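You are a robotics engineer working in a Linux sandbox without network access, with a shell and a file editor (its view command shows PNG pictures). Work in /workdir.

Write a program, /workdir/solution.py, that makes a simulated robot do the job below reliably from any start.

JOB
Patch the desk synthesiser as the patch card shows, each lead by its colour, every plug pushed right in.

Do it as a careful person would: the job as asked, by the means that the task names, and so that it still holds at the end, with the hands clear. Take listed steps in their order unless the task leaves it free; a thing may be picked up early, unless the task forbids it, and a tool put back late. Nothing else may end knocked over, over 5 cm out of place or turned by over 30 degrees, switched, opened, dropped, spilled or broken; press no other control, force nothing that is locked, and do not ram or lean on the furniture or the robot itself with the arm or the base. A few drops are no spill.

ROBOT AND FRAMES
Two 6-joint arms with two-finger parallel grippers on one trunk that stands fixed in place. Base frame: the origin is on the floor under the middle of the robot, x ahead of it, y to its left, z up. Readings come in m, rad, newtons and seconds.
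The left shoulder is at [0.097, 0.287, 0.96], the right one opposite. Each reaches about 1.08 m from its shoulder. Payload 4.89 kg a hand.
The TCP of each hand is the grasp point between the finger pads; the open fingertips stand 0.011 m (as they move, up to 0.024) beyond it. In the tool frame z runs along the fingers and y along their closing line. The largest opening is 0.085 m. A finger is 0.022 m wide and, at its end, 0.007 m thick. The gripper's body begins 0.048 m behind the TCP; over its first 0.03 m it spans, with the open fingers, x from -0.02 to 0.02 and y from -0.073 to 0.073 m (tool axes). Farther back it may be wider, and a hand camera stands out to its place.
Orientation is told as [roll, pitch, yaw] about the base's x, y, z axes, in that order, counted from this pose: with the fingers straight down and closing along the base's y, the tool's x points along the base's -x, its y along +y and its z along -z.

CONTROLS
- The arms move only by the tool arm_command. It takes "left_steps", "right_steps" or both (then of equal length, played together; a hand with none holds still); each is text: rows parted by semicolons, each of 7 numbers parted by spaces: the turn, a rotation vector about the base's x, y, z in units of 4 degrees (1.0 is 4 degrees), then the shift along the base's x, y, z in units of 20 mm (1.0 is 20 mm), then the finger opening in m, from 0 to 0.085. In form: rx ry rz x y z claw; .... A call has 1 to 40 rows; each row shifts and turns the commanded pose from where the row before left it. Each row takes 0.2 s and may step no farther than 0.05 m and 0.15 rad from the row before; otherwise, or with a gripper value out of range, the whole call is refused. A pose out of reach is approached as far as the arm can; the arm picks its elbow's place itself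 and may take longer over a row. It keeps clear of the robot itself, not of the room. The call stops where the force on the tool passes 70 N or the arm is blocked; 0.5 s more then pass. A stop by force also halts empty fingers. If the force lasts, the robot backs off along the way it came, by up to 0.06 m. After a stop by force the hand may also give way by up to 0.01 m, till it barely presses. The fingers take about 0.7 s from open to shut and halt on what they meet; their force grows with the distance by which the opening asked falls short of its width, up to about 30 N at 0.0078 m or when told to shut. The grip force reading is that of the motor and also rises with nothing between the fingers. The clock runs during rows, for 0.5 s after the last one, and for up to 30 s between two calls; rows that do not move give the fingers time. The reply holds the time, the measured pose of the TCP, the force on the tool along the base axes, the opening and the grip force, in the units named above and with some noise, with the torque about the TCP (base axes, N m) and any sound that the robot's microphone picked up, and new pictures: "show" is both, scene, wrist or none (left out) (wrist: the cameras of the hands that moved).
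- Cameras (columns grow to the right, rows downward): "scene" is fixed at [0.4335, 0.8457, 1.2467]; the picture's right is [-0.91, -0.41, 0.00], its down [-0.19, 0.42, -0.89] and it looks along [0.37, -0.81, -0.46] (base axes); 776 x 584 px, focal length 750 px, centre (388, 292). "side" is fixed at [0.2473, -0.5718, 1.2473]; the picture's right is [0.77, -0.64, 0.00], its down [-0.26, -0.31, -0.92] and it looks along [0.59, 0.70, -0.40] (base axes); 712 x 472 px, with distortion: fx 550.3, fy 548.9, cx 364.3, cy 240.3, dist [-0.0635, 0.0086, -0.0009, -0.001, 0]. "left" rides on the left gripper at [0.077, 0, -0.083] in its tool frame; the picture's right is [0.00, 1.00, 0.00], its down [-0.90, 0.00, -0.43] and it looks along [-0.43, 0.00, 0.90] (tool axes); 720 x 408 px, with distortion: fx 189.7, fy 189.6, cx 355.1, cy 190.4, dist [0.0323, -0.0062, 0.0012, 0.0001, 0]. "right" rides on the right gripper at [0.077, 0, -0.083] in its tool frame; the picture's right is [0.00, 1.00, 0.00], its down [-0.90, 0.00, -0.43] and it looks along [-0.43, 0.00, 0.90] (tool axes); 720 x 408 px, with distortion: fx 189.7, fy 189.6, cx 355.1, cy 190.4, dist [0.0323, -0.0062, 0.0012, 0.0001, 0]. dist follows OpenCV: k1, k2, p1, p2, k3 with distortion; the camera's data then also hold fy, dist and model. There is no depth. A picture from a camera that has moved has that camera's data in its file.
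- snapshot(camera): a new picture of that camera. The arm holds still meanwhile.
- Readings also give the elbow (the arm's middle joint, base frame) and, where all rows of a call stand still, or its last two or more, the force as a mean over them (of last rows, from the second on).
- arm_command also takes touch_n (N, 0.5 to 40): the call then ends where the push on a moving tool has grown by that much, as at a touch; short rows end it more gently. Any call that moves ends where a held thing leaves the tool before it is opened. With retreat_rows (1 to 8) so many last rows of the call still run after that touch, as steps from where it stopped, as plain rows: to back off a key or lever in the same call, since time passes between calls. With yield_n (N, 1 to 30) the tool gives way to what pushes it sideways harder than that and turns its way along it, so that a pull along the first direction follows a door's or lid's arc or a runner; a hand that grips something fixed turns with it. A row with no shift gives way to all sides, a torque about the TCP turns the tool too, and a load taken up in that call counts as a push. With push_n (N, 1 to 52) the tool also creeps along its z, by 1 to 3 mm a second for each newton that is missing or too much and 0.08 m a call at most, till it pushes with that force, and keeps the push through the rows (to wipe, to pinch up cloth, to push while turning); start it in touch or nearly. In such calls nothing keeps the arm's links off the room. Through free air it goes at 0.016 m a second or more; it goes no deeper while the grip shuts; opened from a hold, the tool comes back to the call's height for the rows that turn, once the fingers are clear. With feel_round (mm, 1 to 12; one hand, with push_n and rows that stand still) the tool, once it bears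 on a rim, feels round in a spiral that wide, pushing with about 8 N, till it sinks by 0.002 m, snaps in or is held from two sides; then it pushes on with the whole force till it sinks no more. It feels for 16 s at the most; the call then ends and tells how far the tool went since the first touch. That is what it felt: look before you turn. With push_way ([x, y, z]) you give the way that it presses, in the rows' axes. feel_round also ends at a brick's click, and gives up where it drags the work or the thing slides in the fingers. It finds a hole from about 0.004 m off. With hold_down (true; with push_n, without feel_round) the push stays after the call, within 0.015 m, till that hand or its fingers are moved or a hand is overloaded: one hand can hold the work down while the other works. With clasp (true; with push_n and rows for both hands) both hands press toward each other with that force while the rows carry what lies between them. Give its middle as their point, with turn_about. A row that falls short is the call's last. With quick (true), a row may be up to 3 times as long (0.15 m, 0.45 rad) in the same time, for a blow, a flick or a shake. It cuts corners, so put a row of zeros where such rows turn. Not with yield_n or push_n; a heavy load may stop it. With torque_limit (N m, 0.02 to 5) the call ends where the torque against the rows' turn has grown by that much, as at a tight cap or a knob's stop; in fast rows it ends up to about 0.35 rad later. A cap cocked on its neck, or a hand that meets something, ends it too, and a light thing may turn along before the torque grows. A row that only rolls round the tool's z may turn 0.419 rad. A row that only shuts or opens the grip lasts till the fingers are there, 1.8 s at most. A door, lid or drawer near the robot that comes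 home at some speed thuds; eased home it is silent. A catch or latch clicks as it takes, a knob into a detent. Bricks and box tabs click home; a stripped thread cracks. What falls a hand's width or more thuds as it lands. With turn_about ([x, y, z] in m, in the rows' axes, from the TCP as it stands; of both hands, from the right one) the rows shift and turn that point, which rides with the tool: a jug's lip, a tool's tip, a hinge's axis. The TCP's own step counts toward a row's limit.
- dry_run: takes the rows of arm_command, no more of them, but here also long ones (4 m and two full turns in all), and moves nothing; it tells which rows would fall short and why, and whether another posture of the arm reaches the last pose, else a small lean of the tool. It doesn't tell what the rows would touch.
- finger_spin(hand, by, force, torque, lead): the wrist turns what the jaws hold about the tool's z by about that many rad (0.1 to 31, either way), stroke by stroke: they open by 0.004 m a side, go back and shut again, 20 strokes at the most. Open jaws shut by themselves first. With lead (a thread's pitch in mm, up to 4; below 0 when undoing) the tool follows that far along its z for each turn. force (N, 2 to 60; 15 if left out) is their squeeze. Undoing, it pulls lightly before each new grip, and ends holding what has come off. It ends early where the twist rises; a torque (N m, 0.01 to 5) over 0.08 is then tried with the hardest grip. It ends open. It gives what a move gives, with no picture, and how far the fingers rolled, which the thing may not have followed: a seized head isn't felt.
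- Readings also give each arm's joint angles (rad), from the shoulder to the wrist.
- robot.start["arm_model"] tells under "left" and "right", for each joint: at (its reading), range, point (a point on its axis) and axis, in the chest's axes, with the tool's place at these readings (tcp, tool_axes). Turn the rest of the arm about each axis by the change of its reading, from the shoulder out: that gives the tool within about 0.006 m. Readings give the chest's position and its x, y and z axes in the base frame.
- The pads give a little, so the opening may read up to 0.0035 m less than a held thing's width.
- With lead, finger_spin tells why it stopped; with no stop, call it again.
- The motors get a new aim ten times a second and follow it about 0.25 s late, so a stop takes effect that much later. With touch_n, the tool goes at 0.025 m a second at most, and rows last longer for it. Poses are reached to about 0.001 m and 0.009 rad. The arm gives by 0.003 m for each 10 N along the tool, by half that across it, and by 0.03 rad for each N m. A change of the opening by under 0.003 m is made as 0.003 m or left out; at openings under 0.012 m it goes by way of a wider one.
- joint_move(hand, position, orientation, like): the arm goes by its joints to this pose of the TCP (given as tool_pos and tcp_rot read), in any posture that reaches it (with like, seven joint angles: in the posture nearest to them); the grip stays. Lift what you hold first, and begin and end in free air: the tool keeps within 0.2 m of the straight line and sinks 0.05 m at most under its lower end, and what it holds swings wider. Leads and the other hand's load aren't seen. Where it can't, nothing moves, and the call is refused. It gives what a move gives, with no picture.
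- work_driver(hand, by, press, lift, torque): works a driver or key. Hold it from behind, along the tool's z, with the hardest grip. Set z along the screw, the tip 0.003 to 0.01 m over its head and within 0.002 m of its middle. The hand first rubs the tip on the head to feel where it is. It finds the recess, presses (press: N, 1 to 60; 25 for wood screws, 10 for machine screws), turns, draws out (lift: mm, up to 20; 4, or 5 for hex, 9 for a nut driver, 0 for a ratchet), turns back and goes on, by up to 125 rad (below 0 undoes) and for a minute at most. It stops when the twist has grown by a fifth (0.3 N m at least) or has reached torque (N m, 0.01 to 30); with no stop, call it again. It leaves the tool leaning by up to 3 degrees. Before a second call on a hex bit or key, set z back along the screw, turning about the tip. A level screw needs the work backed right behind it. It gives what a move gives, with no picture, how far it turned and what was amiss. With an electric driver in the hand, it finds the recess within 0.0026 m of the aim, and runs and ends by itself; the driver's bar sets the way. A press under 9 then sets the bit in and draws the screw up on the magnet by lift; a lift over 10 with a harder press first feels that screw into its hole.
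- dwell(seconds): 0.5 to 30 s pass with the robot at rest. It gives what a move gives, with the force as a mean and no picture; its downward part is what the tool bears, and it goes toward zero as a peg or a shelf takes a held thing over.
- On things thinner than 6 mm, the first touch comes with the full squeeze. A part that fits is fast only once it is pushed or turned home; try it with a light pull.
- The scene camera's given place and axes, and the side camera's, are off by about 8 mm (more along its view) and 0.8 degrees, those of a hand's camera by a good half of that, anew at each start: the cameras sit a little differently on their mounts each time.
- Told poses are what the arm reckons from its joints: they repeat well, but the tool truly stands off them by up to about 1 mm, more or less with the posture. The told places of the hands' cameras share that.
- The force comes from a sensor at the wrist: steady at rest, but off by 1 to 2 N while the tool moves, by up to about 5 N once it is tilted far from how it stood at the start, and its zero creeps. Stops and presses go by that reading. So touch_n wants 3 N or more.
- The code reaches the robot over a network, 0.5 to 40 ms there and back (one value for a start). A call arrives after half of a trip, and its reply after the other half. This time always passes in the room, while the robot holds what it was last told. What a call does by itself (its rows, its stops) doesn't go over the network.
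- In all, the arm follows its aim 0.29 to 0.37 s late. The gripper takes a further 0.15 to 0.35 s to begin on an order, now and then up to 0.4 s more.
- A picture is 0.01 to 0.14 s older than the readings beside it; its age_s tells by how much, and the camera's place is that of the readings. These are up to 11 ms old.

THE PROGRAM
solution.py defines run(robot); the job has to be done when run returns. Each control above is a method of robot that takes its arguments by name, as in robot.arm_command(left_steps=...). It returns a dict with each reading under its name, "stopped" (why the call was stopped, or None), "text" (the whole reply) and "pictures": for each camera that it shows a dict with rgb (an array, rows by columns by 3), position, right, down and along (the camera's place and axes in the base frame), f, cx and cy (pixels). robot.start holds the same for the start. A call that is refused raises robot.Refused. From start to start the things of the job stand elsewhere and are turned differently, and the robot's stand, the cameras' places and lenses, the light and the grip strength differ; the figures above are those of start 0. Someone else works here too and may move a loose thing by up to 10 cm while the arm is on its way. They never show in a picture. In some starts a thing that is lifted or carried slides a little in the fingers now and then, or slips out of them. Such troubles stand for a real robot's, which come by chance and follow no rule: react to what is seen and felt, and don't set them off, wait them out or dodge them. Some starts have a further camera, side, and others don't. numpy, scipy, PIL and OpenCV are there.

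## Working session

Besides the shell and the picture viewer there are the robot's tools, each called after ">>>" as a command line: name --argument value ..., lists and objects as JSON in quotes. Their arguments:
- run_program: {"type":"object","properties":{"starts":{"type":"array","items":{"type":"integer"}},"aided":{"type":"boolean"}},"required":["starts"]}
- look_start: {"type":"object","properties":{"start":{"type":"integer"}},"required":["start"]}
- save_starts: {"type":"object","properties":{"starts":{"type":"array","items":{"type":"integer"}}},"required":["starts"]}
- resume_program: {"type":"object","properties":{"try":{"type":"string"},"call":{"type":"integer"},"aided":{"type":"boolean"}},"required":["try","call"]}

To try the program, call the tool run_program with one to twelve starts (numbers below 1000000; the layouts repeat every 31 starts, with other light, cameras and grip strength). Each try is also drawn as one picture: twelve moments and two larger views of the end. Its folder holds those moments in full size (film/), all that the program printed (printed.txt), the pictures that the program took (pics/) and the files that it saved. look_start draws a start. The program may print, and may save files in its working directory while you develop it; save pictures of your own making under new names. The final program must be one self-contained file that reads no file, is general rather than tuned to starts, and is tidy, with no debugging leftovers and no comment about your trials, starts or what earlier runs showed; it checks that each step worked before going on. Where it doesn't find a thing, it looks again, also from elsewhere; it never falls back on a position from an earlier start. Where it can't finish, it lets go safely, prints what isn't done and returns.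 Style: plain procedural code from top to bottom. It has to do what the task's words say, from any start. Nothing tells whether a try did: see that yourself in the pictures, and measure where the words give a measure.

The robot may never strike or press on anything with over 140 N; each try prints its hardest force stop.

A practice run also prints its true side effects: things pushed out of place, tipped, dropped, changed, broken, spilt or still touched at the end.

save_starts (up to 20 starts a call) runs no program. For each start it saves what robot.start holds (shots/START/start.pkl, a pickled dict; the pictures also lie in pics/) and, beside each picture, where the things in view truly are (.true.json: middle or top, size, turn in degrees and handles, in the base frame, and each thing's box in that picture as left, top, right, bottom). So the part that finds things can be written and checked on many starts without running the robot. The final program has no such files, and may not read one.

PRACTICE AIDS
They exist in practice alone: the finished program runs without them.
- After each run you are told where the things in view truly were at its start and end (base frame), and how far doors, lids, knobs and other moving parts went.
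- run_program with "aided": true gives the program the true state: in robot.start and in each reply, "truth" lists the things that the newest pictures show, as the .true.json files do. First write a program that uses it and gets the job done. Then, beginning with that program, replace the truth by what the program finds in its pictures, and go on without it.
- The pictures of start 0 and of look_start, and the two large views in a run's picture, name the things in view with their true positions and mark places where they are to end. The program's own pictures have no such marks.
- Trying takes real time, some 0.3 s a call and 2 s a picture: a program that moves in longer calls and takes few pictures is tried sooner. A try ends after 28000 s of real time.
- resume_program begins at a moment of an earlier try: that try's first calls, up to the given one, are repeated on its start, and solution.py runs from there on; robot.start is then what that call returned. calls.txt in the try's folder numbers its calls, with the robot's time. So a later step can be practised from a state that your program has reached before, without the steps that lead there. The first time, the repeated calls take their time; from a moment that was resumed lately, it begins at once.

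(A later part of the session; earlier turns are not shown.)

```bash
cd /workdir/dev; cat p1_base.py
```

```text
"""Patch the desk synthesiser as its patch card shows."""
from itertools import product

import cv2
import numpy as np
from scipy import ndimage
from scipy.optimize import least_squares, linear_sum_assignment
from scipy.spatial.distance import cdist
from scipy.spatial.transform import Rotation

UP = np.array([0.0, 0.0, 1.0])
TOOL_DOWN = np.diag([-1.0, 1.0, -1.0])
HANDS = ('left', 'right')
OTHER = {'left': 'right', 'right': 'left'}
SIDE = {'left': 1.0, 'right': -1.0}
ARM_ROOT = {hand: np.array([0.06, SIDE[hand] * 0.42, 0.96]) for hand in HANDS}

# The synthesiser, measured from its middle jack: to the right, into the case, upward.
JACKS = ['OSC IN', 'OSC OUT', 'LFO OUT', 'ECHO IN', 'ECHO OUT', 'STEPS IN', 'STEPS OUT',
         'AMP IN', 'AMP OUT', 'FILTER IN', 'FILTER OUT']
JACK_POINTS = np.array([[(i - 5) * 0.027, 0.0, 0.0] for i in range(len(JACKS))])
KNOB_POINTS = np.array([[(i - 5) * 0.027, -0.0005, 0.053] for i in (0.5, 2, 3.5, 5.5, 7.5, 9.5)])
PANEL_DOTS = np.vstack([JACK_POINTS, KNOB_POINTS])
JACK_HEIGHT = 0.040
CASE_LOW = np.array([-0.160, -0.003, -JACK_HEIGHT])
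CASE_HIGH = np.array([0.160, 0.131, 0.079])
PLUG_LOW = np.array([-0.009, -0.036, -0.004])
PLUG_HIGH = np.array([0.009, 0.0, 0.006])
JACK_GUESS = 0.78

# The patch card, measured along its face from the middle of its lower edge.
CARD_LEAN = 0.53
CARD_PITCH = 0.0494
CARD_ROWS = 0.2315 - CARD_PITCH * np.arange(5)
CARD_FIELDS = {'OUT': (-0.190, -0.0625), 'IN': (0.084, 0.189)}
CARD_PLUGS = (-0.037, 0.057)
LETTER_WIDTHS = {' ': 28, 'I': 28, 'F': 61, 'L': 61, 'T': 61, 'E': 67, 'P': 67, 'S': 67, 'O': 78, 'M': 83}

# A plug is x, y, z of its barrel's middle, its yaw and its pitch. Lengths run from there toward the pin.
COLOURS = ('red', 'yellow', 'green', 'blue', 'white')
TINTS = np.array([(0.95, 0.32, 0.3), (1.1, 0.9, 0.3), (0.36, 0.7, 0.39), (0.3, 0.46, 0.86), (1.18, 1.15, 1.1)])
RADIUS = 0.0055
SHOULDER = 0.013
PIN = 0.014
TIP = SHOULDER + PIN
BOOT_END = -0.023
PLUG_PARTS = [((SHOULDER, RADIUS), (-SHOULDER, RADIUS)), ((-SHOULDER, 0.004), (BOOT_END, 0.0027))]
THINNEST = {'cable': 0.0015, 'boot': 0.0045, 'barrel': 0.0085}
TRAY_FLOOR = 0.005

# A hand's pose is x, y, z of its pinch point (near the fingertips), its yaw, lean and roll.
PINCH = 0.021
GRIP_BACK = 0.003
GRIP_LEAN = 0.21
LOW_LEAN = 0.58
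FINGER_WIDTH = 0.022
ARM_LENGTH = 0.80
ARM_RADIUS = 0.06
NARROW = 0.018
OPENING = 0.024
WIDE_OPEN = 0.085
APPROACH = 0.045
TRAVEL_HEIGHT = 0.17
CARRY_HEIGHT = 0.075
STIFFNESS = 4500.0
HOLD_DOWN = 35
HARDEST_PUSH = 45


# ---------------------------------------------------------------- geometry

def turn(axis, angle):
    return Rotation.from_euler(axis, angle).as_matrix()


def heading(yaw):
    return np.array([np.cos(yaw), np.sin(yaw), 0.0])


def wrap(angle):
    return (angle + np.pi) % (2 * np.pi) - np.pi


def ramp(values, low, high):
    return np.clip((values - low) / (high - low), 0, 1)


def near_any(place, others, reach):
    return any(np.linalg.norm(place[:2] - other[:2]) < reach for other in others)


def aim(yaw, lean, roll=0.0):
    """Tool axes with the fingers pointing down, leaning ahead along the heading."""
    return turn('z', yaw) @ turn('x', roll) @ turn('y', -lean) @ TOOL_DOWN


def panel_axes(panel):
    """Columns: right, into the case, up. A panel is x, y, z of its middle jack and its yaw."""
    return turn('z', panel[3] - np.pi / 2)


def on_panel(panel, points):
    return panel[:3] + np.asarray(points) @ panel_axes(panel).T


def from_panel(panel, points):
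    return (np.asarray(points) - panel[:3]) @ panel_axes(panel)


# ---------------------------------------------------------------- cameras

def mounted(picture, mount):
    """The picture with its told pose corrected by the camera's mounting error."""
    u, _, vt = np.linalg.svd(np.array([picture['right'], picture['down'], picture['along']], float).T)
    axes = u @ vt
    return dict(picture, eye=np.asarray(picture['position']) + axes @ mount[:3],
                axes=axes @ Rotation.from_rotvec(mount[3:]).as_matrix())


def project(view, points):
    """Pixels of base-frame points; what lies outside the lens's field goes far off the picture."""
    local = (np.asarray(points) - view['eye']) @ view['axes']
    depth = np.maximum(local[..., 2], 1e-6)
    x, y = local[..., 0] / depth, local[..., 1] / depth
    k1, k2, p1, p2, k3 = view.get('dist', np.zeros(5))
    r2 = np.minimum(x * x + y * y, 5.5)
    gain = 1 + r2 * (k1 + r2 * (k2 + r2 * k3))
    xd = x * gain + 2 * p1 * x * y + p2 * (r2 + 2 * x * x)
    yd = y * gain + p1 * (r2 + 2 * y * y) + 2 * p2 * x * y
    pixels = np.stack([view['f'] * xd + view['cx'], view.get('fy', view['f']) * yd + view['cy']], -1)
    return np.where((r2 < 5.5)[..., None], pixels, -1000.0)


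def sample(image, pixels, outside=np.nan):
    """Values of a float image at pixels of any shape."""
    flat = np.asarray(pixels, np.float32).reshape(-1, 2)
    count = len(flat)
    flat = np.resize(flat, (-(-count // 1024), 1024, 2))
    values = cv2.remap(image, flat, None, cv2.INTER_LINEAR, borderMode=cv2.BORDER_CONSTANT,
                       borderValue=(outside,) * 4)
    return values.reshape((-1,) + image.shape[2:])[:count].reshape(pixels.shape[:-1] + image.shape[2:])


def free_pixels(view, pinch):
    """1 where the own gripper, nearly shut, is not in the picture."""
    mask = np.ones(view['rgb'].shape[:2], np.uint8)
    half = np.array([[30, -16], [50, -6], [54, 22], [104, 30], [150, 76], [310, 230]])
    outline = project(view, pinch) + np.vstack([half, half[::-1] * [-1, 1]])
    return cv2.fillPoly(mask, [outline.astype(np.int32)], 0)


def grey(view):
    return view['rgb'].astype(np.float32).mean(axis=2)


# ---------------------------------------------------------------- the panel

def panel_pattern():
    """Spots of the front that are dark (-1) or bright (+1)."""
    across = JACK_POINTS[:, 0]
    dark = [(x, 0.053) for x in KNOB_POINTS[:, 0]] * 3 + [(x, -0.029) for x in across]
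    dark += [(x, 0.017) for x, name in zip(across, JACKS) if name.endswith('OUT')]
    dark += [(side * 0.155, z) for side in (-1, 1) for z in (-0.01, 0.02, 0.05)]
    dark += [(x, 0.073) for x in across[::2]]
    bright = [(x, -0.012) for x in across] + [(x, 0.003) for x in across[:-1] + 0.008]
    bright += [(x + side * 0.014, 0.053) for x in np.delete(KNOB_POINTS[:, 0], 1) for side in (-1, 1)] * 2
    points = np.array([(x, 0.0, z) for x, z in dark + bright])
    return points, np.r_[-np.ones(len(dark)), np.ones(len(bright))]


def shades(view):
    """The picture's log brightness, with NaN where the own gripper is in the way."""
    image = 2 * np.log(cv2.GaussianBlur(grey(view), (0, 0), 0.8) + 80)
    return np.where(view.get('free', 1) > 0, image, np.nan).astype(np.float32)


def learn_front(views, panel):
    """The front as these views show it: spots and their shades."""
    across, up = np.meshgrid(np.arange(-0.1575, 0.16, 0.0025), np.arange(-0.037, 0.076, 0.0025))
    points = np.stack([across, 0 * across, up], -1)
    layers = np.ma.masked_invalid([sample(shades(view), project(view, on_panel(panel, points))) for view in views])
    front = np.ma.median(layers - np.ma.median(layers, axis=(1, 2), keepdims=True), axis=0).filled(0.0)
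    return points[1::3, 1::3].reshape(-1, 3), ndimage.gaussian_filter(front, 0.6)[1::3, 1::3].ravel()


def search_panel(views, pattern, centre, spans, steps):
    """The best (panel, likeness) on a grid of x, y and yaw round the centre."""
    points, wanted = pattern
    offsets = [np.arange(-span, span + step / 2, step) for span, step in zip(spans, steps)]
    places = centre[:3] + np.stack(np.meshgrid(offsets[0], offsets[1], [0.0]), -1).reshape(-1, 3)
    images = [shades(view) for view in views]
    best = (centre, -1.0)
    for yaw in centre[3] + offsets[2]:
        spots = places[:, None] + points @ turn('z', yaw - np.pi / 2).T
        likeness = 0.0
        for view, image in zip(views, images):
            values = sample(image, project(view, spots))
            seen = np.isfinite(values)
            count = seen.sum(axis=1, keepdims=True) + 1e-6
            pair = [(both - both.sum(axis=1, keepdims=True) / count) * seen
                    for both in (np.nan_to_num(values), wanted * seen)]
            match = (pair[0] * pair[1]).sum(axis=1) / np.prod(np.linalg.norm(pair, axis=2) + 0.5, axis=0)
            likeness = likeness + match * ramp(seen.mean(axis=1), 0.0, 0.7) / len(views)
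        if likeness.max() > best[1]:
            best = (np.r_[places[likeness.argmax()], yaw], likeness.max())
    return best


def panel_dots(view, panel, reach):
    """(index, pixel) of the jacks and knobs seen as clean dark dots within reach of where they should be."""
    image = grey(view)
    found = []
    for index, dot in enumerate(PANEL_DOTS):
        radius = 0.0055 if index < len(JACKS) else 0.0105
        x, z = np.meshgrid(*[np.linspace(-radius, radius, 31)] * 2)
        patch = np.stack([x, 0 * x, z], -1)
        spread = np.hypot(x, z) / radius
        centre = dot.copy()
        for _ in range(5):
            values = sample(image, project(view, on_panel(panel, centre + patch)), 0.0)
            ring = values[(spread > 0.85) & (spread <= 1.0)]
            ground = max(np.median(ring), 1.0)
            weight = np.clip(0.85 - values / ground, 0, None) * (spread < 0.9) + 1e-9
            centre += (patch * weight[..., None]).sum(axis=(0, 1)) / weight.sum()
        clean = ring.std() < 0.09 * ground and ground > 40 and weight.max() > 0.1
        if clean and np.linalg.norm(centre - dot) < reach:
            found.append((index, project(view, on_panel(panel, centre))))
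    return found


def calibrate(pictures, panel):
    """Fit the panel and both cameras' mounts to pictures, given as (hand, picture), from many sides."""
    def mount(state, hand):
        return state[4:].reshape(2, 6)[HANDS.index(hand)]

    def misfit(state, dots):
        rows = [(project(mounted(picture, mount(state, hand)), on_panel(state[:4], PANEL_DOTS[[i for i, _ in seen]]))
                 - [pixel for _, pixel in seen]).ravel() for (hand, picture), seen in zip(pictures, dots) if seen]
        return np.concatenate(rows + [state[4:] * np.tile([40, 40, 40, 20, 20, 20], 2)])

    views = [mounted(picture, np.zeros(6)) for _, picture in pictures]
    panel, _ = search_panel(views, panel_pattern(), panel, (0.032, 0.032, 0.12), (0.004, 0.004, 0.02))
    state = np.r_[panel, np.zeros(12)]
    for first in (True, False):
        views = [mounted(picture, mount(state, hand)) for hand, picture in pictures]
        dots = [panel_dots(view, settle_panel(view, panel), 0.009) if first else panel_dots(view, state[:4], 0.004)
                for view in views]
        fit = least_squares(misfit, state, args=(dots,), x_scale=1e-3, loss='soft_l1', f_scale=0.3)
        state = fit.x
    counts = {hand: sum(len(seen) for (h, _), seen in zip(pictures, dots) if h == hand) for hand in HANDS}
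    good = min(counts.values()) >= 25 and np.median(np.abs(fit.fun)) < 0.3
    return state[:4], {hand: mount(state, hand) for hand in HANDS}, good


def settle_panel(view, panel):
    """The panel shifted by up to a centimetre to where this one view shows it."""
    tries = [search_panel([view], panel_pattern(), panel + [0, 0, dz, 0], (0.01, 0.01, 0.03), (0.002, 0.002, 0.015))
             for dz in (-0.004, 0.0, 0.004)]
    return max(tries, key=lambda found: found[1])[0]


def refit_panel(view, panel):
    """The panel's pose made exact by the dots in one view, or None where they do not bear it out."""
    def misfit(change):
        points = on_panel(panel + np.insert(change, 2, 0), PANEL_DOTS[[index for index, _ in dots]])
        return np.r_[(project(view, points) - [pixel for _, pixel in dots]).ravel(), change * [100, 100, 20]]

    dots = panel_dots(view, panel, 0.003)
    if len(dots) < 3:
        return None
    fit = least_squares(misfit, np.zeros(3), x_scale=1e-3, loss='soft_l1', f_scale=0.3)
    return panel + np.insert(fit.x, 2, 0) if np.median(np.abs(fit.fun)) < 0.5 else None


def track_panel(view, front, panel):
    """The panel's pose in a view of its whole front, or None. It may have been moved from the given one."""
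    sparse = (front[0][::3], front[1][::3])
    found = []
    for rough in (panel, search_panel([view], sparse, panel, (0.126, 0.126, 0.48), (0.007, 0.007, 0.06))[0]):
        for step in (0.003, 0.001):
            rough, likeness = search_panel([view], front, rough, np.array([3, 3, 24]) * step, np.array([1, 1, 8]) * step)
        found.append((likeness, rough))
    likeness, rough = max(found, key=lambda entry: entry[0])
    return refit_panel(view, rough) if likeness > 0.55 else None
```

```bash
cd /workdir/dev; cat p2_plugs.py p2b_card.py
```

```text
# ---------------------------------------------------------------- plugs and cables

def table_colour(view, panel):
    """The camera's colour cast, taken from the grey table before the panel."""
    spots = np.stack(np.meshgrid(np.linspace(-0.1, 0.1, 15), np.linspace(-0.17, -0.05, 10), [-JACK_HEIGHT]), -1)
    colour = np.nanmedian(sample(view['rgb'].astype(np.float32), project(view, on_panel(panel, spots[:, :, 0]))),
                          axis=(0, 1))
    return (colour / colour.mean()).astype(np.float32)


def colour_maps(view):
    """How much each pixel looks like each lead, like wood and like the table, from 0 to 1."""
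    rgb = cv2.GaussianBlur(view['rgb'].astype(np.float32), (0, 0), 0.6) / view['cast'] + 3
    nearest_open = ndimage.distance_transform_edt(view['open'] == 0, return_distances=False, return_indices=True)
    around = cv2.medianBlur(np.clip(rgb[tuple(nearest_open)], 1, 255).astype(np.uint8), 51).astype(np.float32)
    r, g, b = np.moveaxis(rgb / rgb.sum(axis=2, keepdims=True), 2, 0)
    r0, _, b0 = np.moveaxis(around / around.sum(axis=2, keepdims=True), 2, 0)
    light = rgb[..., 1] / around[..., 1]
    greener = (r0 - r) / np.maximum(g - 0.333, 0.005)
    whiter = (rgb[..., 2] - around[..., 2]) / np.maximum(1.55 * around[..., 1] - around[..., 2], 1)
    maps = {'red': ramp(g, 0.32, 0.225) * ramp(r - b, 0.03, 0.10),
            'yellow': ramp(g, 0.342, 0.388) * ramp(greener, 0.45, 0.2),
            'green': ramp(g, 0.345, 0.445) * ramp(greener, 0.1, 0.35),
            'blue': (ramp((b - r + r0 - b0) / np.maximum(0.25 + r0 - b0, 0.2), 0.12, 0.9)
                     * ramp(g, 0.355, 0.34) * np.maximum(ramp(light, 1.15, 1.0), ramp(b - r, 0.06, 0.12))),
            'white': ramp(whiter, 0.12, 0.9) * ramp(light, 1.03, 1.2) * ramp(b - r, 0.12, 0.06)}
    maps['lead'] = np.max([maps[colour] for colour in COLOURS], axis=0)
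    maps['wood'] = ramp(r - b, 0.07, 0.13) * (1 - maps['lead'])
    maps['table'] = ramp(r - b, 0.13, 0.07) * (1 - maps['lead'])
    return maps


def box_points(low, high, spacing):
    """Points spread over the faces of a box."""
    grid = np.stack(np.meshgrid(*[np.linspace(a, b, int(np.ceil((b - a) / spacing)) + 1)
                                  for a, b in zip(low, high)]), -1).reshape(-1, 3)
    return grid[(np.isclose(grid, low) | np.isclose(grid, high)).any(axis=1)]


def open_pixels(view, panel, taken):
    """1 where the picture shows neither the own gripper, nor the case, nor the plugs in the taken jacks."""
    mask = view['free'].copy()
    boxes = [(CASE_LOW - 0.003, CASE_HIGH + 0.003)]
    boxes += [(JACK_POINTS[jack] - [0.009, 0.040, 0.009], JACK_POINTS[jack] + [0.009, 0, 0.009]) for jack in taken]
    for low, high in boxes:
        pixels = project(view, on_panel(panel, box_points(low, high, 0.008)))
        pixels = pixels[pixels[:, 0] > -999]
        if len(pixels) > 2:
            cv2.fillConvexPoly(mask, cv2.convexHull(pixels.astype(np.int32)), 0)
    return mask.astype(np.float32)


def seen_at(view, name, points):
    """One of the view's maps at base-frame points; 0 where they are hidden."""
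    pixels = project(view, points)
    return sample(view['maps'][name], pixels, 0.0) * sample(view['open'], pixels, 0.0)


def colour_of(view, points):
    """The lead colour nearest to that at these points, judged where it is least pale. Greys count as white."""
    tints = sample(view['rgb'].astype(np.float32) / view['cast'], project(view, points), 0.0) + 1
    tints /= tints.sum(axis=1, keepdims=True)
    tint = np.median(tints[np.argsort(tints.std(axis=1))[len(tints) // 2:]], axis=0)
    return COLOURS[np.argmin(np.linalg.norm(TINTS / TINTS.sum(axis=1, keepdims=True) - tint, axis=1))]


def plug_axes(plug):
    """Columns: toward the pin, to its left, up."""
    return turn('z', plug[3]) @ turn('y', -plug[4])


def level_grid(centre, yaw, ahead, across):
    """Points of a level plane, by rows along the heading and columns to its left."""
    return centre + ahead[:, None, None] * heading(yaw) + across[None, :, None] * heading(yaw + np.pi / 2)


def plug_zones(ahead, aside):
    """A barrel with a boot behind it and nothing before or beside it."""
    return [(0.71, (np.abs(ahead) < 0.012) & (aside < 0.0042)),
            (0.29, (ahead < -0.014) & (ahead > -0.023) & (aside < 0.0022)),
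            (-0.57, (ahead > 0.017) & (ahead < 0.023) & (aside < 0.0045)),
            (-0.43, (np.abs(ahead) < 0.012) & (aside > 0.0085) & (aside < 0.0115))]


def cable_zones(ahead, aside):
    """A straight piece of cable with nothing beside it."""
    return [(1.0, (np.abs(ahead) < 0.013) & (aside < 0.0013)),
            (-3.0, (np.abs(ahead) < 0.013) & (aside > 0.0045) & (aside < 0.015))]


def spot_shapes(views, colour, zones, centre, span):
    """Rough poses of a shape that all the views show at the centre's height and within span, the likeliest first."""
    cell = 0.0015
    steps = np.arange(-span, span, cell)
    grid = level_grid(centre, 0.0, steps, steps)
    plan = np.min([seen_at(view, colour, grid)
                   * (view['eye'][2] - centre[2] > 0.45 * np.linalg.norm(grid - view['eye'], axis=-1))
                   for view in views], axis=0).astype(np.float32)
    yaws = np.arange(-np.pi, np.pi, np.pi / 18)
    x, y = np.mgrid[-16:17, -16:17] * cell
    stencils = [sum(weight * zone / zone.sum() for weight, zone in
                    zones(x * np.cos(yaw) + y * np.sin(yaw), np.abs(y * np.cos(yaw) - x * np.sin(yaw)))) for yaw in yaws]
    answers = np.array([cv2.filter2D(plan, -1, stencil) for stencil in stencils])
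    best = answers.max(axis=0)
    peaks = np.argwhere((best == ndimage.maximum_filter(best, 7)) & (best > 0.35))
    poses = []
    for row, column in sorted(peaks, key=lambda peak: -best[tuple(peak)]):
        if not near_any(grid[row, column], poses, 0.010):
            poses.append(np.r_[grid[row, column], yaws[answers[:, row, column].argmax()], 0.0])
    return poses


def outline_distance(view, plug, pixels):
    """Distance in pixels from the outline that the plug would have, below zero inside it."""
    angles = np.linspace(0, 2 * np.pi, 16, endpoint=False)
    distances = []
    for part in PLUG_PARTS:
        rings = np.vstack([np.stack([0 * angles + along, radius * np.cos(angles), radius * np.sin(angles)], -1)
                           for along, radius in part])
        points = project(view, plug[:3] + rings @ plug_axes(plug).T)
        hull = points[cv2.convexHull(points.astype(np.float32), returnPoints=False)[:, 0]]
        edges = np.roll(hull, -1, axis=0) - hull
        normals = edges[:, ::-1] * [1, -1] / (np.linalg.norm(edges, axis=1, keepdims=True) + 1e-9)
        distances.append((pixels @ normals.T - (hull * normals).sum(axis=1)).max(axis=1))
    return np.min(distances, axis=0)


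def plug_pixels(view, colour, plug):
    """The pixels on and round a plug that tell where it is, and their colour values."""
    middle = project(view, plug[:3])
    scale = view['f'] / np.linalg.norm(plug[:3] - view['eye'])
    steps = np.arange(-int(0.045 * scale), int(0.045 * scale) + 1)
    pixels = np.round(middle) + np.stack(np.meshgrid(steps, steps), -1).reshape(-1, 2)
    tail = project(view, plug[:3] + (BOOT_END + 0.002) * plug_axes(plug)[:, 0])
    values = sample(view['maps'][colour], pixels, 0.0)
    keep = (outline_distance(view, plug, pixels) < 2.5 + 0.002 * scale) & ((pixels - tail) @ (middle - tail) > 0)
    keep &= (sample(view['open'], pixels, 0.0) > 0.99) & (sample(view['maps']['lead'], pixels, 0.0) < values + 0.3)
    return pixels[keep], values[keep]


def fit_plug(view, colour, plug):
    """The plug, shifted and turned on its floor to where it best explains the view, and how well, from 0 to 1."""
    def moved(change):
        return plug + np.r_[0.001 * (change[:2] - 1), 0.0, 0.05 * (change[2] - 1), 0.0]

    def covers(pose):
        return 1 / (1 + np.exp(np.clip(outline_distance(view, pose, pixels) / 0.55, -30, 30)))

    def misfit(change):
        cover = covers(moved(change))
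        return values - cover * np.clip(values @ cover / (cover @ cover + 1e-9), 0.6, 1.1)

    for _ in range(2):
        pixels, values = plug_pixels(view, colour, plug)
        if len(pixels) <= 60:
            return plug, 0.0
        plug = moved(least_squares(misfit, np.ones(3), diff_step=0.02, loss='soft_l1', f_scale=0.3, max_nfev=15).x)
    plug[3] = wrap(plug[3])
    return plug, float(np.nan_to_num(np.corrcoef(covers(plug), values + 1e-6 * pixels[:, 0])[0, 1]))


# ---------------------------------------------------------------- the patch card

def card_points(across, up):
    """Points on the card, which leans back, from the middle of its lower edge."""
    across, up = np.meshgrid(across, up)
    return np.stack([across, up * np.sin(CARD_LEAN), up * np.cos(CARD_LEAN)], -1)


def card_pattern():
    """Spots of the card and of the table before it, with the shades that any text would leave there."""
    across, up = np.arange(-0.2035, 0.21, 0.011), CARD_ROWS[-1] + np.arange(-4, 19) * CARD_PITCH / 4
    in_field = np.any([(across > left) & (across < right) for left, right in CARD_FIELDS.values()], axis=0)
    in_row = np.abs(up[:, None] - CARD_ROWS).min(axis=1) < 0.005
    shade = 1.0 - 2.0 * (in_row[:, None] & in_field) - 1.5 * (up[:, None] < 0)
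    return card_points(across, up).reshape(-1, 3), shade.ravel()


def lettering(name, width):
    """The name in bold capitals on a strip of this many millimetres' width, at a pixel to the millimetre."""
    cells = []
    for letter in name:
        cell = np.zeros((70, LETTER_WIDTHS.get(letter, 72)), np.float32)
        if letter != ' ':
            ink = cv2.putText(np.zeros((100, 100), np.uint8), letter, (20, 70), cv2.FONT_HERSHEY_SIMPLEX, 2, 255, 8)
            left, top, wide, high = cv2.boundingRect(ink)
            edge = 2 if letter == 'T' else 6
            cell[:, edge:-edge] = cv2.resize(ink[top:top + high, left:left + wide], (cell.shape[1] - 2 * edge, 70))
        cells.append(cell)
    ink = np.hstack(cells)[:, 5:-3]
    ink = cv2.resize(ink, (width, round(width * 70 / ink.shape[1])), interpolation=cv2.INTER_AREA)
    return cv2.GaussianBlur(np.pad(ink, 2), (0, 0), 1.5)


def match_up(likeness, margin):
    """The column that goes with each row, each used once; None unless it is that row's clear best."""
    rows, columns = linear_sum_assignment(-likeness)
    runner_up = np.sort(likeness, axis=1)[:, -2]
    return list(columns) if np.all(likeness[rows, columns] > runner_up + margin) else None


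def read_names(view, card, kind):
    """The jacks that the card names in its column of OUTs or of INs, from the top down, or None."""
    left, right = CARD_FIELDS[kind]
    jacks = [jack for jack, name in enumerate(JACKS) if name.endswith(kind)]
    likeness = np.zeros((len(CARD_ROWS), len(jacks)))
    for row, height in enumerate(CARD_ROWS):
        strip = card_points(np.arange(left - 0.008, right + 0.008, 0.001), height - np.arange(-0.02, 0.02, 0.001))
        ink = -sample(grey(view), project(view, on_panel(card, strip)), 0.0)
        for column, jack in enumerate(jacks):
            likeness[row, column] = max(
                cv2.matchTemplate(ink, lettering(JACKS[jack], round(1000 * (right - left)) + more),
                                  cv2.TM_CCOEFF_NORMED).max() for more in (-2, 0, 2))
    columns = match_up(likeness, 0.08)
    return [jacks[column] for column in columns] if columns and likeness.max(axis=1).min() > 0.5 else None


def read_colours(view, card):
    """The colours of the leads drawn on the card, from the top down, or None."""
    def colour_at(across, up):
        spots = project(view, on_panel(card, card_points(across, up)))
        return np.median(sample(view['rgb'].astype(np.float32), spots, 1.0), axis=(0, 1))

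    blocks = np.add.outer(CARD_PLUGS, [-0.005, 0.0, 0.005]).ravel()
    tints = np.array([colour_at(blocks, height - [0.006, 0.009]) / colour_at(blocks, height + [0.013, 0.016])
                      for height in CARD_ROWS])
    columns = match_up(-cdist(tints, TINTS), 0.1)
    return [COLOURS[column] for column in columns] if columns else None


def card_in_view(view, guess):
    """The patch as a list of (colour, jack, jack), or None where this view does not show it clearly."""
    points, wanted = card_pattern()
    card, _ = search_panel([view], (points[::3], wanted[::3]), guess, (0.2, 0.27, 0.6), (0.008, 0.015, 0.1))
    for step in (0.004, 0.001):
        card, _ = search_panel([view], (points, wanted), card, np.array([4, 5, 36]) * step, np.array([1, 1, 6]) * step)
    columns = [read_colours(view, card), read_names(view, card, 'OUT'), read_names(view, card, 'IN')]
    return list(zip(*columns)) if all(columns) else None
```

```bash
cd /workdir/dev; cat p3_arms.py
```

```text
# ---------------------------------------------------------------- the arms

def pose_of(job, hand):
    axes = Rotation.from_euler('xyz', job['now'][hand + '_tcp_rot']).as_matrix() @ TOOL_DOWN
    yaw, roll, pitch = Rotation.from_matrix(axes @ TOOL_DOWN).as_euler('ZXY')
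    return np.r_[job['now'][hand + '_tool_pos'] + PINCH * axes[:, 2], yaw, -pitch, roll]


def shifted(pose, shift):
    return np.r_[pose[:3] + shift, pose[3:]]


def backed(pose, distance):
    """The pose drawn back along the fingers."""
    return shifted(pose, -distance * aim(*pose[3:])[:, 2])


def table_height(job):
    return job['panel'][2] - JACK_HEIGHT


def at_height(job, pose, height):
    return np.r_[pose[:2], table_height(job) + height, pose[3:]]


def wrist_of(hand, pose):
    """The wrist's outer and inner joint, and the heading of the plane that the arm bends in."""
    fingers = aim(*pose[3:])[:, 2]
    outer = pose[:3] - (0.242 + PINCH) * fingers
    x, y, _ = outer - ARM_ROOT[hand]
    out = heading(np.arctan2(y, x) + SIDE[hand] * np.arcsin(0.127 / max(np.hypot(x, y), 0.2)))
    link = np.cross(fingers, np.cross(UP, out))
    return outer, outer - 0.1 * link * np.sign(link @ out) / np.linalg.norm(link), out


def overstretch(hand, pose):
    """How far the pose lies beyond the reach of a slightly bent arm, and the level direction in which it does."""
    _, inner, out = wrist_of(hand, pose)
    stretch = inner - ARM_ROOT[hand]
    return stretch @ out - np.sqrt(max(ARM_LENGTH ** 2 - stretch[2] ** 2, 0)), out


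def in_reach(hand, pose):
    """Whether the arm gets there without stretching straight or winding up its wrist."""
    return overstretch(hand, pose)[0] < 0 and abs(pose[3]) < 2.4


def drawn_in(hand, pose):
    """The pose, shifted toward the shoulder where the arm would fall short of it."""
    excess, out = overstretch(hand, pose)
    return shifted(pose, -max(excess - 0.006, 0) * out)


def first_in_reach(hand, poses):
    return next((pose for pose in poses if in_reach(hand, pose)), poses[-1])


def hand_points(pose, opening):
    """Points round the fingers, the knuckles and the camera."""
    heights = np.arange(0.0, 0.17, 0.008)
    half = opening / 2
    across = np.interp(heights, [0.0, 0.012, 0.037, 0.05, 0.088, 0.10, 0.125],
                       [half + 0.007, half + 0.012, half + 0.014, half + 0.030, 0.066, 0.066, 0.045])
    deep = np.interp(heights, [0.037, 0.045, 0.10, 0.12], [0.011, 0.02, 0.02, 0.04])
    points = [np.stack([x * deep, y * across, 0.003 - heights], -1) for x in (-1, 1) for y in np.linspace(-1, 1, 5)]
    camera = box_points(np.array([0.04, -0.045, -0.15]), np.array([0.105, 0.045, -0.085]), 0.025)
    return pose[:3] + np.vstack(points + [camera]) @ aim(*pose[3:]).T


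def case_gap(job, points):
    """The least distance of the points from the synthesiser and the plugs in it; below zero inside them."""
    local = from_panel(job['panel'], points).reshape(-1, 1, 3)
    jacks = JACK_POINTS[list(job['taken'])]
    lows, highs = np.vstack([CASE_LOW, jacks + PLUG_LOW]), np.vstack([CASE_HIGH, jacks + PLUG_HIGH])
    beyond = np.maximum(lows - local, local - highs)
    return float(np.min(np.linalg.norm(np.maximum(beyond, 0), axis=-1) + np.minimum(beyond.max(axis=-1), 0)))


def arm_links(hand, pose):
    """Rows of points along the gripper's body, the links of the wrist and the forearm."""
    outer, inner, out = wrist_of(hand, pose)
    forearm = inner + SIDE[hand] * 0.127 * np.cross(UP, out)
    joints = [0.4 * pose[:3] + 0.6 * outer, outer, inner, forearm, forearm - 0.2 * out]
    return np.linspace(joints[:-1], joints[1:], 5, axis=1)


def hands_gap(poses):
    """The least distance between the two hands, wrists and forearms at these poses."""
    balls = []
    for hand, pose in poses.items():
        arm, fingers = np.vstack(arm_links(hand, pose)), hand_points(pose, OPENING)
        balls.append((np.vstack([arm, fingers]), np.r_[np.full(len(arm), ARM_RADIUS), np.zeros(len(fingers))]))
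    (first, first_radii), (second, second_radii) = balls
    return (cdist(first, second) - first_radii[:, None] - second_radii).min()


def steps_along(stops, stride):
    """Poses from the first stop through the others, one for each row. They sink slowly, so that a touch is soft."""
    poses = [stops[0]]
    for start, end in zip(stops, stops[1:]):
        step = end - start
        count = max(np.linalg.norm(step[:3]) / stride, np.linalg.norm(step[3:]) / 0.11, -step[2] / 0.008, 1)
        poses += list(np.linspace(start, end, int(np.ceil(count)) + 1)[1:])
    return poses


def move(job, hand, stops, stride=0.04, rest=2, **options):
    """Take the hand through the stops. Returns why it was stopped on the way, or None."""
    poses = steps_along([pose_of(job, hand)] + [drawn_in(hand, stop) for stop in stops], stride)
    axes = [aim(*pose[3:]) for pose in poses]
    tcps = [pose[:3] - PINCH * tool[:, 2] for pose, tool in zip(poses, axes)]
    rows = [np.r_[Rotation.from_matrix(axes[i + 1] @ axes[i].T).as_rotvec(degrees=True) / 4,
                  (tcps[i + 1] - tcps[i]) / 0.02] for i in range(len(poses) - 1)]
    return play(job, hand, rows + [np.zeros(6)] * rest, **options)


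def nudge(job, hand, shift, stride=0.001, rest=2, **options):
    """Shift the commanded pose, which lies ahead of the measured one while the hand presses."""
    count = max(int(np.ceil(np.linalg.norm(shift) / stride)), 1)
    return play(job, hand, [np.r_[0, 0, 0, shift / 0.02 / count]] * count + [np.zeros(6)] * rest, **options)


def listen(job, reply):
    """Note a plug snapping home or popping out."""
    sounds = ' '.join(line for line in reply['text'].splitlines() if 'heard' in line)
    job['heard'] |= {sound for sound in ('snap', 'pop') if sound in sounds}


def play(job, hand, rows, **options):
    for first in range(0, len(rows), 40):
        text = ';'.join(' '.join('%.5f' % value for value in np.r_[row, job['claw'][hand]])
                        for row in rows[first:first + 40])
        job['now'] = job['robot'].arm_command(**{hand + '_steps': text}, **options)
        listen(job, job['now'])
        if job['now']['stopped'] or 'out of reach' in job['now']['text']:
            return job['now']['stopped'] or 'out of reach'
    return None


def set_fingers(job, hand, opening):
    job['claw'][hand] = opening
    play(job, hand, [np.zeros(6)] * 3)


def holds(job, hand, part):
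    """Whether the fingers are closed on a lead, at this part or a thicker one."""
    return THINNEST[part] < job['now'][hand + '_grip_width'] < 2 * RADIUS + 0.0025


def route_gap(job, stops, opening):
    return min(case_gap(job, hand_points(pose, opening)) for pose in steps_along(stops, 0.015))


def travel(job, hand, goal):
    """Take the empty hand to the goal: straight where that is well clear of everything, else over the top."""
    start = pose_of(job, hand)
    stops = [start, goal]
    ends = min(route_gap(job, [pose], job['claw'][hand]) for pose in stops)
    low = min(start[2], goal[2]) < table_height(job) + 0.065 and np.linalg.norm(goal[:2] - start[:2]) > 0.04
    if low or route_gap(job, stops, job['claw'][hand]) < min(0.02, ends - 0.001):
        for height in (0.075, 0.11, TRAVEL_HEIGHT):
            tops = [at_height(job, pose, max(height, pose[2] - table_height(job))) for pose in (start, goal)]
            stops = [start] + tops + [goal]
            if route_gap(job, tops, job['claw'][hand]) > 0.02:
                break
    return move(job, hand, stops[1:])


def park_pose(hand):
    return np.array([0.60, SIDE[hand] * 0.30, 1.02, -SIDE[hand] * 0.3, 0.45, 0.0])


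def take_turn(job, hand):
    """Get the other hand out of the way before this one works."""
    other = OTHER[hand]
    if np.linalg.norm(pose_of(job, other)[:3] - park_pose(other)[:3]) > 0.02:
        travel(job, other, park_pose(other))


def snapshot(job, hand):
    reply = job['robot'].snapshot(camera=hand)
    listen(job, reply)
    return reply['pictures'][hand]


def look(job, hand):
    """A new view from the hand, with all that is needed to read it."""
    view = mounted(snapshot(job, hand), job['mounts'][hand])
    view.update(free=free_pixels(view, pose_of(job, hand)[:3]), cast=job['casts'][hand])
    view['open'] = open_pixels(view, job['panel'], job['taken'])
    view['maps'] = colour_maps(view)
    return view
```

```bash
cd /workdir/dev; sed -n 1,330p p4_job.py
```

```text
# ---------------------------------------------------------------- the survey

def before_panel(job, place, yaw, lean, roll=0.0):
    """A hand's pose given from the panel."""
    return np.r_[on_panel(job['panel'], place), job['panel'][3] + yaw, lean, roll]


def survey(job):
    """Find the synthesiser and measure it, the cameras' mounts and their colour casts."""
    for shift in ([0, 0, 0], [-0.06, 0, 0.08], [0.03, 0, -0.04]):
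        views = []
        for hand in HANDS:
            move(job, hand, [shifted(park_pose(hand), shift)])
            views.append(mounted(snapshot(job, hand), np.zeros(6)))
        job['panel'], likeness = search_panel(views, panel_pattern(), np.array([0.84, 0.0, JACK_GUESS, 0.0]),
                                              (0.18, 0.22, 0.8), (0.008, 0.006, 0.05))
        if likeness < 0.35:
            continue
        job['casts'] = {hand: table_colour(view, job['panel']) for hand, view in zip(HANDS, views)}
        pictures = []
        for hand in HANDS:
            take_turn(job, hand)
            for across, back, up, yaw, lean in [(-0.14, -0.135, 0.12, -0.5, 0.65), (-0.03, -0.135, 0.10, 0.3, 0.65),
                                                (-0.06, -0.065, 0.05, 0.0, 0.2), (-0.06, -0.12, 0.087, -0.1, 0.9)]:
                move(job, hand, [before_panel(job, [SIDE[hand] * across, back, up], SIDE[hand] * yaw, lean)])
                picture = snapshot(job, hand)
                picture['free'] = free_pixels(mounted(picture, np.zeros(6)), pose_of(job, hand)[:3])
                pictures.append((hand, picture))
        job['panel'], job['mounts'], good = calibrate(pictures, job['panel'])
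        if good:
            job['front'] = learn_front([mounted(picture, job['mounts'][hand]) for hand, picture in pictures], job['panel'])
            return True
    return False


def read_card(job):
    """Look at the card from above the synthesiser. Returns its patch, or None."""
    x, y = job['panel'][:2]
    guess = np.array([x + 0.32, y, table_height(job) + 0.004, 0.0])
    for hand in HANDS[::-1]:
        take_turn(job, hand)
        for ahead, aside, height, yaw, lean in [(0.10, 0.03, 0.31, -0.09, 0.75), (0.04, 0.10, 0.34, -0.3, 0.85),
                                                (0.0, 0.12, 0.34, 0.1, 0.9)]:
            poses = [at_height(job, np.array([x + ahead - back, y + SIDE[hand] * aside, 0, SIDE[hand] * yaw, lean, 0]),
                               height) for back in np.arange(0.0, 0.3, 0.01)]
            job['claw'][hand] = WIDE_OPEN
            travel(job, hand, first_in_reach(hand, poses))
            job['claw'][hand] = OPENING
            patch = card_in_view(mounted(snapshot(job, hand), job['mounts'][hand]), guess)
            if patch:
                return patch
    return None


def viewing_pose(job, hand, across):
    """A pose above the front of the case from which the hand's camera sees the panel."""
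    across = SIDE[hand] * np.clip(SIDE[hand] * across, -0.11, 0.02)
    return first_in_reach(hand, [before_panel(job, [across, -back, 0.10], 0.0, 0.65) for back in (0.10, 0.13, 0.17)])


def update_panel(job, hand):
    """Measure the panel anew from a viewing pose, or else from farther back. Returns the view, or None."""
    for back in (0.0, 0.05, 0.05):
        if back:
            move(job, hand, [shifted(pose_of(job, hand), back * (0.4 * UP - heading(job['panel'][3])))], stride=0.02)
        view = look(job, hand)
        panel = track_panel(view, job['front'], job['panel'])
        if panel is not None:
            job['panel'] = panel
            return view
    return None


# ---------------------------------------------------------------- finding a plug

def floor_under(job, view, place):
    """The height of the tray or the table, whichever lies round the place."""
    steps = np.arange(-0.02, 0.021, 0.002)
    around = level_grid(place, 0.0, steps, steps)
    on_tray = seen_at(view, 'wood', around).sum() > seen_at(view, 'table', around).sum()
    return table_height(job) + TRAY_FLOOR * on_tray


def loose_plugs(job, view, colour, centre, span):
    """This colour's plugs that lie near the centre: the clear ones first, and of those the farthest from the case."""
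    found = []
    level = np.r_[centre[:2], table_height(job) + TRAY_FLOOR + RADIUS]
    for plug in spot_shapes([view], colour, plug_zones, level, span)[:6]:
        sight = plug[:3] - view['eye']
        plug[:3] += sight * (floor_under(job, view, plug[:3]) + RADIUS - plug[2]) / sight[2]
        for start in (plug, np.r_[plug[:3] - 0.009 * heading(plug[3]), plug[3] + np.pi, 0.0]):
            pose, likeness = fit_plug(view, colour, start)
            if likeness > 0.85 and abs(pose[1]) < 0.55 and case_gap(job, pose[:3]) > 0:
                found.append((likeness, pose))
    plugs, ranks = [], []
    for likeness, pose in sorted(found, key=lambda entry: -entry[0]):
        if not near_any(pose, plugs, 0.016):
            plugs.append(pose)
            ranks.append((likeness < 0.94) - case_gap(job, pose[:3]))
    return [plugs[index] for index in np.argsort(ranks)]


def hand_for(job, place):
    return 'left' if place[1] > 0.3 * job['panel'][1] else 'right'


def overview(job, place):
    """A view down on the place from above everything."""
    hand = hand_for(job, place)
    poses = [at_height(job, np.array([place[0] - back, place[1], 0.0, 0.0, lean, 0.0]), TRAVEL_HEIGHT)
             for back, lean in [(0.0, 0.15), (0.03, 0.3), (0.07, 0.4), (0.12, 0.5), (0.2, 0.6)]]
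    take_turn(job, hand)
    travel(job, hand, first_in_reach(hand, poses))
    return look(job, hand)


def search_places(job):
    """Places that cover the table round the synthesiser, those beside it first."""
    return [job['panel'][:3] + [ahead, side * aside, 0.0]
            for ahead, aside in [(0.06, 0.30), (-0.11, 0.12), (-0.10, 0.34), (0.18, 0.30)] for side in (-1, 1)]


def close_look(job, colour, plug):
    """Hover over a plug, and beside it if it is hidden from there. Returns the hand, the view and the plug, or None."""
    hand = hand_for(job, plug)
    take_turn(job, hand)
    for swing in (0.0, -SIDE[hand] * 0.7):
        yaws = [yaw for yaw in wrap(np.array([plug[3], plug[3] + np.pi, 0.0]) + swing) if abs(yaw) < 2.0]
        poses = [np.r_[plug[:3] + height * UP + ahead * heading(yaw), yaw, lean, 0.0]
                 for ahead, lean in [(0.015, GRIP_LEAN), (-0.01, 0.45)] for yaw in yaws
                 for height in (0.045, 0.07, 0.10, 0.135)]
        for pose in [pose for pose in poses if in_reach(hand, pose) and route_gap(job, [pose], OPENING) > 0.010][:1]:
            travel(job, hand, pose)
            view = look(job, hand)
            plugs = loose_plugs(job, view, colour, plug, 0.06)
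            if plugs:
                return hand, view, min(plugs, key=lambda seen: np.linalg.norm(seen[:3] - plug[:3]))
    return None


def find_grip(job, colour, failed):
    """Look for a loose plug of this colour that can be gripped: where its lead was last seen, then all over the table.

    Returns the hand, the view, the plug and the grip, or None. Places where it was no use are kept in failed.
    """
    last = job['last_seen'].setdefault(colour, job['panel'][:3])
    for place in [last] + sorted(search_places(job), key=lambda place: np.linalg.norm(place - last)):
        for plug in loose_plugs(job, overview(job, place), colour, place, 0.24):
            found = None if near_any(plug, failed, 0.008) else close_look(job, colour, plug)
            grip = found and choose_grip(job, *found)
            if grip:
                job['last_seen'][colour] = found[2][:3]
                return *found, grip
            failed.append(plug)
    return None


# ---------------------------------------------------------------- taking a plug

def grip_pose(plug, lean, roll=0.0, reverse=False, back=GRIP_BACK):
    """The pose that has the fingertips on the floor on either side of the plug."""
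    pose = np.r_[plug[:3] - back * heading(plug[3]), wrap(plug[3] + np.pi * reverse), lean, roll]
    return shifted(pose, (plug[2] - RADIUS - lowest_corner(pose, NARROW)) * UP)


def finger_trouble(job, view, plug, side, opening):
    """The share of a fingertip's landing place, on this side of the plug, that cables or the tray's rim take up."""
    def patch(margin):
        return level_grid(plug[:3], plug[3], np.arange(-0.012 - margin, 0.012 + margin, 0.001) - GRIP_BACK,
                          side * np.arange(0.009, opening / 2 + 0.008 + margin, 0.001))

    on_tray = plug[2] > table_height(job) + RADIUS + TRAY_FLOOR / 2
    cables = seen_at(view, 'lead', patch(0.0)) > 0.45
    other_floor = seen_at(view, 'table' if on_tray else 'wood', patch(0.005 * on_tray)) > 0.6
    return max(cables.mean(), other_floor.mean())


def grip_fits(job, hand, pose, opening, gap):
    return in_reach(hand, pose) and route_gap(job, [pose, backed(pose, APPROACH)], opening) > gap


def choose_grip(job, hand, view, plug):
    """The best (pose, opening, neat) for taking the plug, or None. Only a neat grip is fit for plugging in.

    A rolled hand lifts one finger over a rim, and a hand that leans low reaches under plugs in their jacks.
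    """
    wide, (right, left) = [[finger_trouble(job, view, plug, side, opening) for side in (-1, 1)]
                           for opening in (OPENING, NARROW)]
    grips = [(20 * max(wide), grip_pose(plug, GRIP_LEAN), OPENING, True),
             (0.5 + 20 * max(right, left), grip_pose(plug, GRIP_LEAN), NARROW, True),
             (2.25, grip_pose(plug, LOW_LEAN), NARROW, True)]
    for lean, roll, reverse, back in product((0.03, LOW_LEAN), (0.0, 0.28, -0.28, 0.4, -0.4), (False, True),
                                             (GRIP_BACK, 0.009, 0.015)):
        trouble = max(right, left) if not roll else right if (roll > 0) != reverse else left
        cost = 1.1 + min(10 * trouble, 1.0) + 2 * (abs(roll) + lean) + reverse + 50 * back
        grips.append((cost, grip_pose(plug, lean, roll, reverse, back), NARROW, False))
    grips.sort(key=lambda grip: grip[0])
    return next((grip[1:] for grip in grips if grip_fits(job, hand, grip[1], grip[2], 0.003)), None)


def lowest_corner(pose, opening):
    return hand_points(pose, opening)[:, 2].min()


def feel_floor(job, hand, pose, floor, way=-UP):
    """Lower the hand this way through the pose until it touches. Returns the fingertips' height there, or None."""
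    opening = job['now'][hand + '_grip_width']
    down = shifted(pose, (floor - lowest_corner(pose, opening)) * UP)
    if not move(job, hand, [shifted(down, -0.014 * way)], stride=0.005, rest=0, touch_n=5):
        if not move(job, hand, [shifted(down, 0.008 * way)], stride=0.0012, rest=0, touch_n=3):
            return None
    return lowest_corner(pose_of(job, hand), opening)


def pick(job, hand, plug, pose, opening):
    """Pinch the plug with the fingertips on the floor beside it.

    Returns how far its axis lies above the pinch point, or None where the fingers came down on something else.
    """
    floor = plug[2] - RADIUS
    job['claw'][hand] = opening
    travel(job, hand, backed(pose, APPROACH))
    felt = feel_floor(job, hand, pose, floor, aim(*pose[3:])[:, 2])
    if felt is None or felt > floor + 0.0048:
        return None
    nudge(job, hand, (0.0007 - (opening / 2 - RADIUS) * abs(np.sin(pose[5]))) * UP, rest=0)
    set_fingers(job, hand, 0.0)
    return felt + RADIUS - pose_of(job, hand)[2] if abs(felt - floor) < 0.002 else None


def free_spot(job, hand, view, pose):
    """A pose nearby where the held plug would lie flat, with room for a neat grip."""
    spots = level_grid(pose[:3], 0.0, np.arange(-0.15, 0.031, 0.01), np.arange(-0.15, 0.151, 0.01)).reshape(-1, 3)
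    tries = [(cost + np.linalg.norm(spot - pose[:3]) + 0.04 * abs(yaw - pose[3]), spot, yaw, width, gap)
             for spot in spots if spot[0] > 0.64 for yaw in pose[3] * np.array([1.0, 0.6, 0.3, 0.0])
             for cost, width, gap in ((0.0, 0.028, 0.015), (0.07, 0.022, 0.006), (0.3, 0.012, 0.006))]
    for _, spot, yaw, width, gap in sorted(tries, key=lambda entry: entry[0]):
        area = level_grid(np.r_[spot[:2], table_height(job) + RADIUS], yaw, np.arange(-0.036, 0.036, 0.003),
                          np.arange(-width, width + 0.001, 0.003))
        for name, floor in (('wood', TRAY_FLOOR), ('table', 0.0)):
            place = at_height(job, np.r_[spot, yaw, GRIP_LEAN, 0.0], floor + RADIUS)
            free = (seen_at(view, name, area + floor * UP) > 0.5).mean() > 0.985
            if free and grip_fits(job, hand, place, OPENING, gap):
                return place
    return at_height(job, before_panel(job, [-SIDE[hand] * 0.12, -0.14, 0], 0.0, GRIP_LEAN), RADIUS)


def lay_down(job, hand, view, height):
    """Carry the held plug at this height to a free spot, and leave it there. Returns where it was left."""
    start = pose_of(job, hand)
    spot = free_spot(job, hand, view, start)
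    goal = np.r_[spot[:4], start[4:]] if height < CARRY_HEIGHT else spot
    carry(job, hand, at_height(job, goal, height), height)
    if holds(job, hand, 'boot'):
        feel_floor(job, hand, goal, spot[2] - RADIUS)
        nudge(job, hand, 0.0012 * UP, rest=0)
    let_go(job, hand)
    return pose_of(job, hand)[:3]


def let_go(job, hand):
    """Open the fingers a little and draw them straight back."""
    set_fingers(job, hand, NARROW)
    move(job, hand, [backed(pose_of(job, hand), 0.022)], stride=0.008, rest=0)


def carry(job, hand, goal, height):
    """Lift the held plug and take it to the goal, round the synthesiser rather than over it.

    From before the panel it first draws the plug clear of those in the jacks, goes slowly and lets go if it catches.
    """
    def gap(route):
        pins = np.array([pose[:3] + (TIP + GRIP_BACK) * heading(pose[3]) for pose in steps_along(route, 0.015)])
        return min(route_gap(job, route, 2 * RADIUS), case_gap(job, pins))

    start = pose_of(job, hand)
    across, back, _ = from_panel(job['panel'], start[:3])
    guard = {'touch_n': 10} if abs(across) < CASE_HIGH[0] + 0.02 and back < 0 else {}
    if guard and back > -0.085:
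        start, back = shifted(start, 0.005 * UP - (back + 0.085) * heading(job['panel'][3])), -0.085
    lifted = at_height(job, start, height)
    routes = [[lifted, goal]]
    for aside in np.sign(across) * np.array([0.0, 0.03, 0.06]):
        corners = [np.r_[on_panel(job['panel'], [across + aside, depth, 0])[:2], lifted[2:]]
                   for depth in (back, min(back, -0.09))]
        routes.append([lifted] + corners + [goal])
    wanted = min(0.02, gap([lifted]) - 0.001, gap([goal]) - 0.001)
    route = next((route for route in routes if gap(route) > wanted), max(routes, key=gap))
    if move(job, hand, [start] + route, stride=0.02, **guard) and guard:
        let_go(job, hand)


def tug_lead(job, colour, failed):
    """Draw a lead whose plug cannot be got at away from the case by its cable. Returns the hand used, or None."""
    last = job['last_seen'][colour]
    views = [overview(job, last + [-0.03, aside, 0.0]) for aside in (-0.04, 0.04)]
    hand = hand_for(job, last)
    grips = []
    for piece in spot_shapes(views, colour, cable_zones, np.r_[last[:2], table_height(job) + 0.0045], 0.2):
        pose = np.r_[piece[:2], floor_under(job, views[0], piece[:3]) + RADIUS, wrap(2 * piece[3]) / 2, 0.05, 0.0]
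        if pose[0] > 0.66 and not near_any(pose, failed, 0.012) and grip_fits(job, hand, pose, NARROW, 0.008):
            trouble = np.mean([finger_trouble(job, view, pose, side, NARROW) for view in views for side in (-1, 1)])
            grips.append((case_gap(job, pose[:3]) + 0.5 * np.linalg.norm(pose[:2] - last[:2]) + 0.3 * trouble, pose))
    if not grips:
        return None
    pose = min(grips, key=lambda grip: grip[0])[1]
    take_turn(job, hand)
    pick(job, hand, pose, pose, NARROW)
    lifted = shifted(pose_of(job, hand), 0.008 * UP)
    stops = [lifted, shifted(lifted, -0.075 * heading(job['panel'][3]))]
    if not holds(job, hand, 'cable') or move(job, hand, stops, stride=0.004, touch_n=5):
        failed.append(pose)
    let_go(job, hand)
    return hand


# ---------------------------------------------------------------- plugging in

def pin_at(job, jack, hold, roll, depth, above=0.0):
    """The pose that holds the plug square to the panel, the tip of its pin at this depth in the jack."""
    level = turn('z', job['panel'][3]) @ turn('x', roll)
    pinch = on_panel(job['panel'], JACK_POINTS[jack] + [0, depth, above]) - level @ [hold['reach'], 0, hold['rise']]
    return np.r_[pinch, job['panel'][3], hold['lean'], roll]


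def holding_poses(job, hand, jack):
    """(cost, pose) of the ways for this hand to press on top of the case, those near the jack first."""
    tries = []
```

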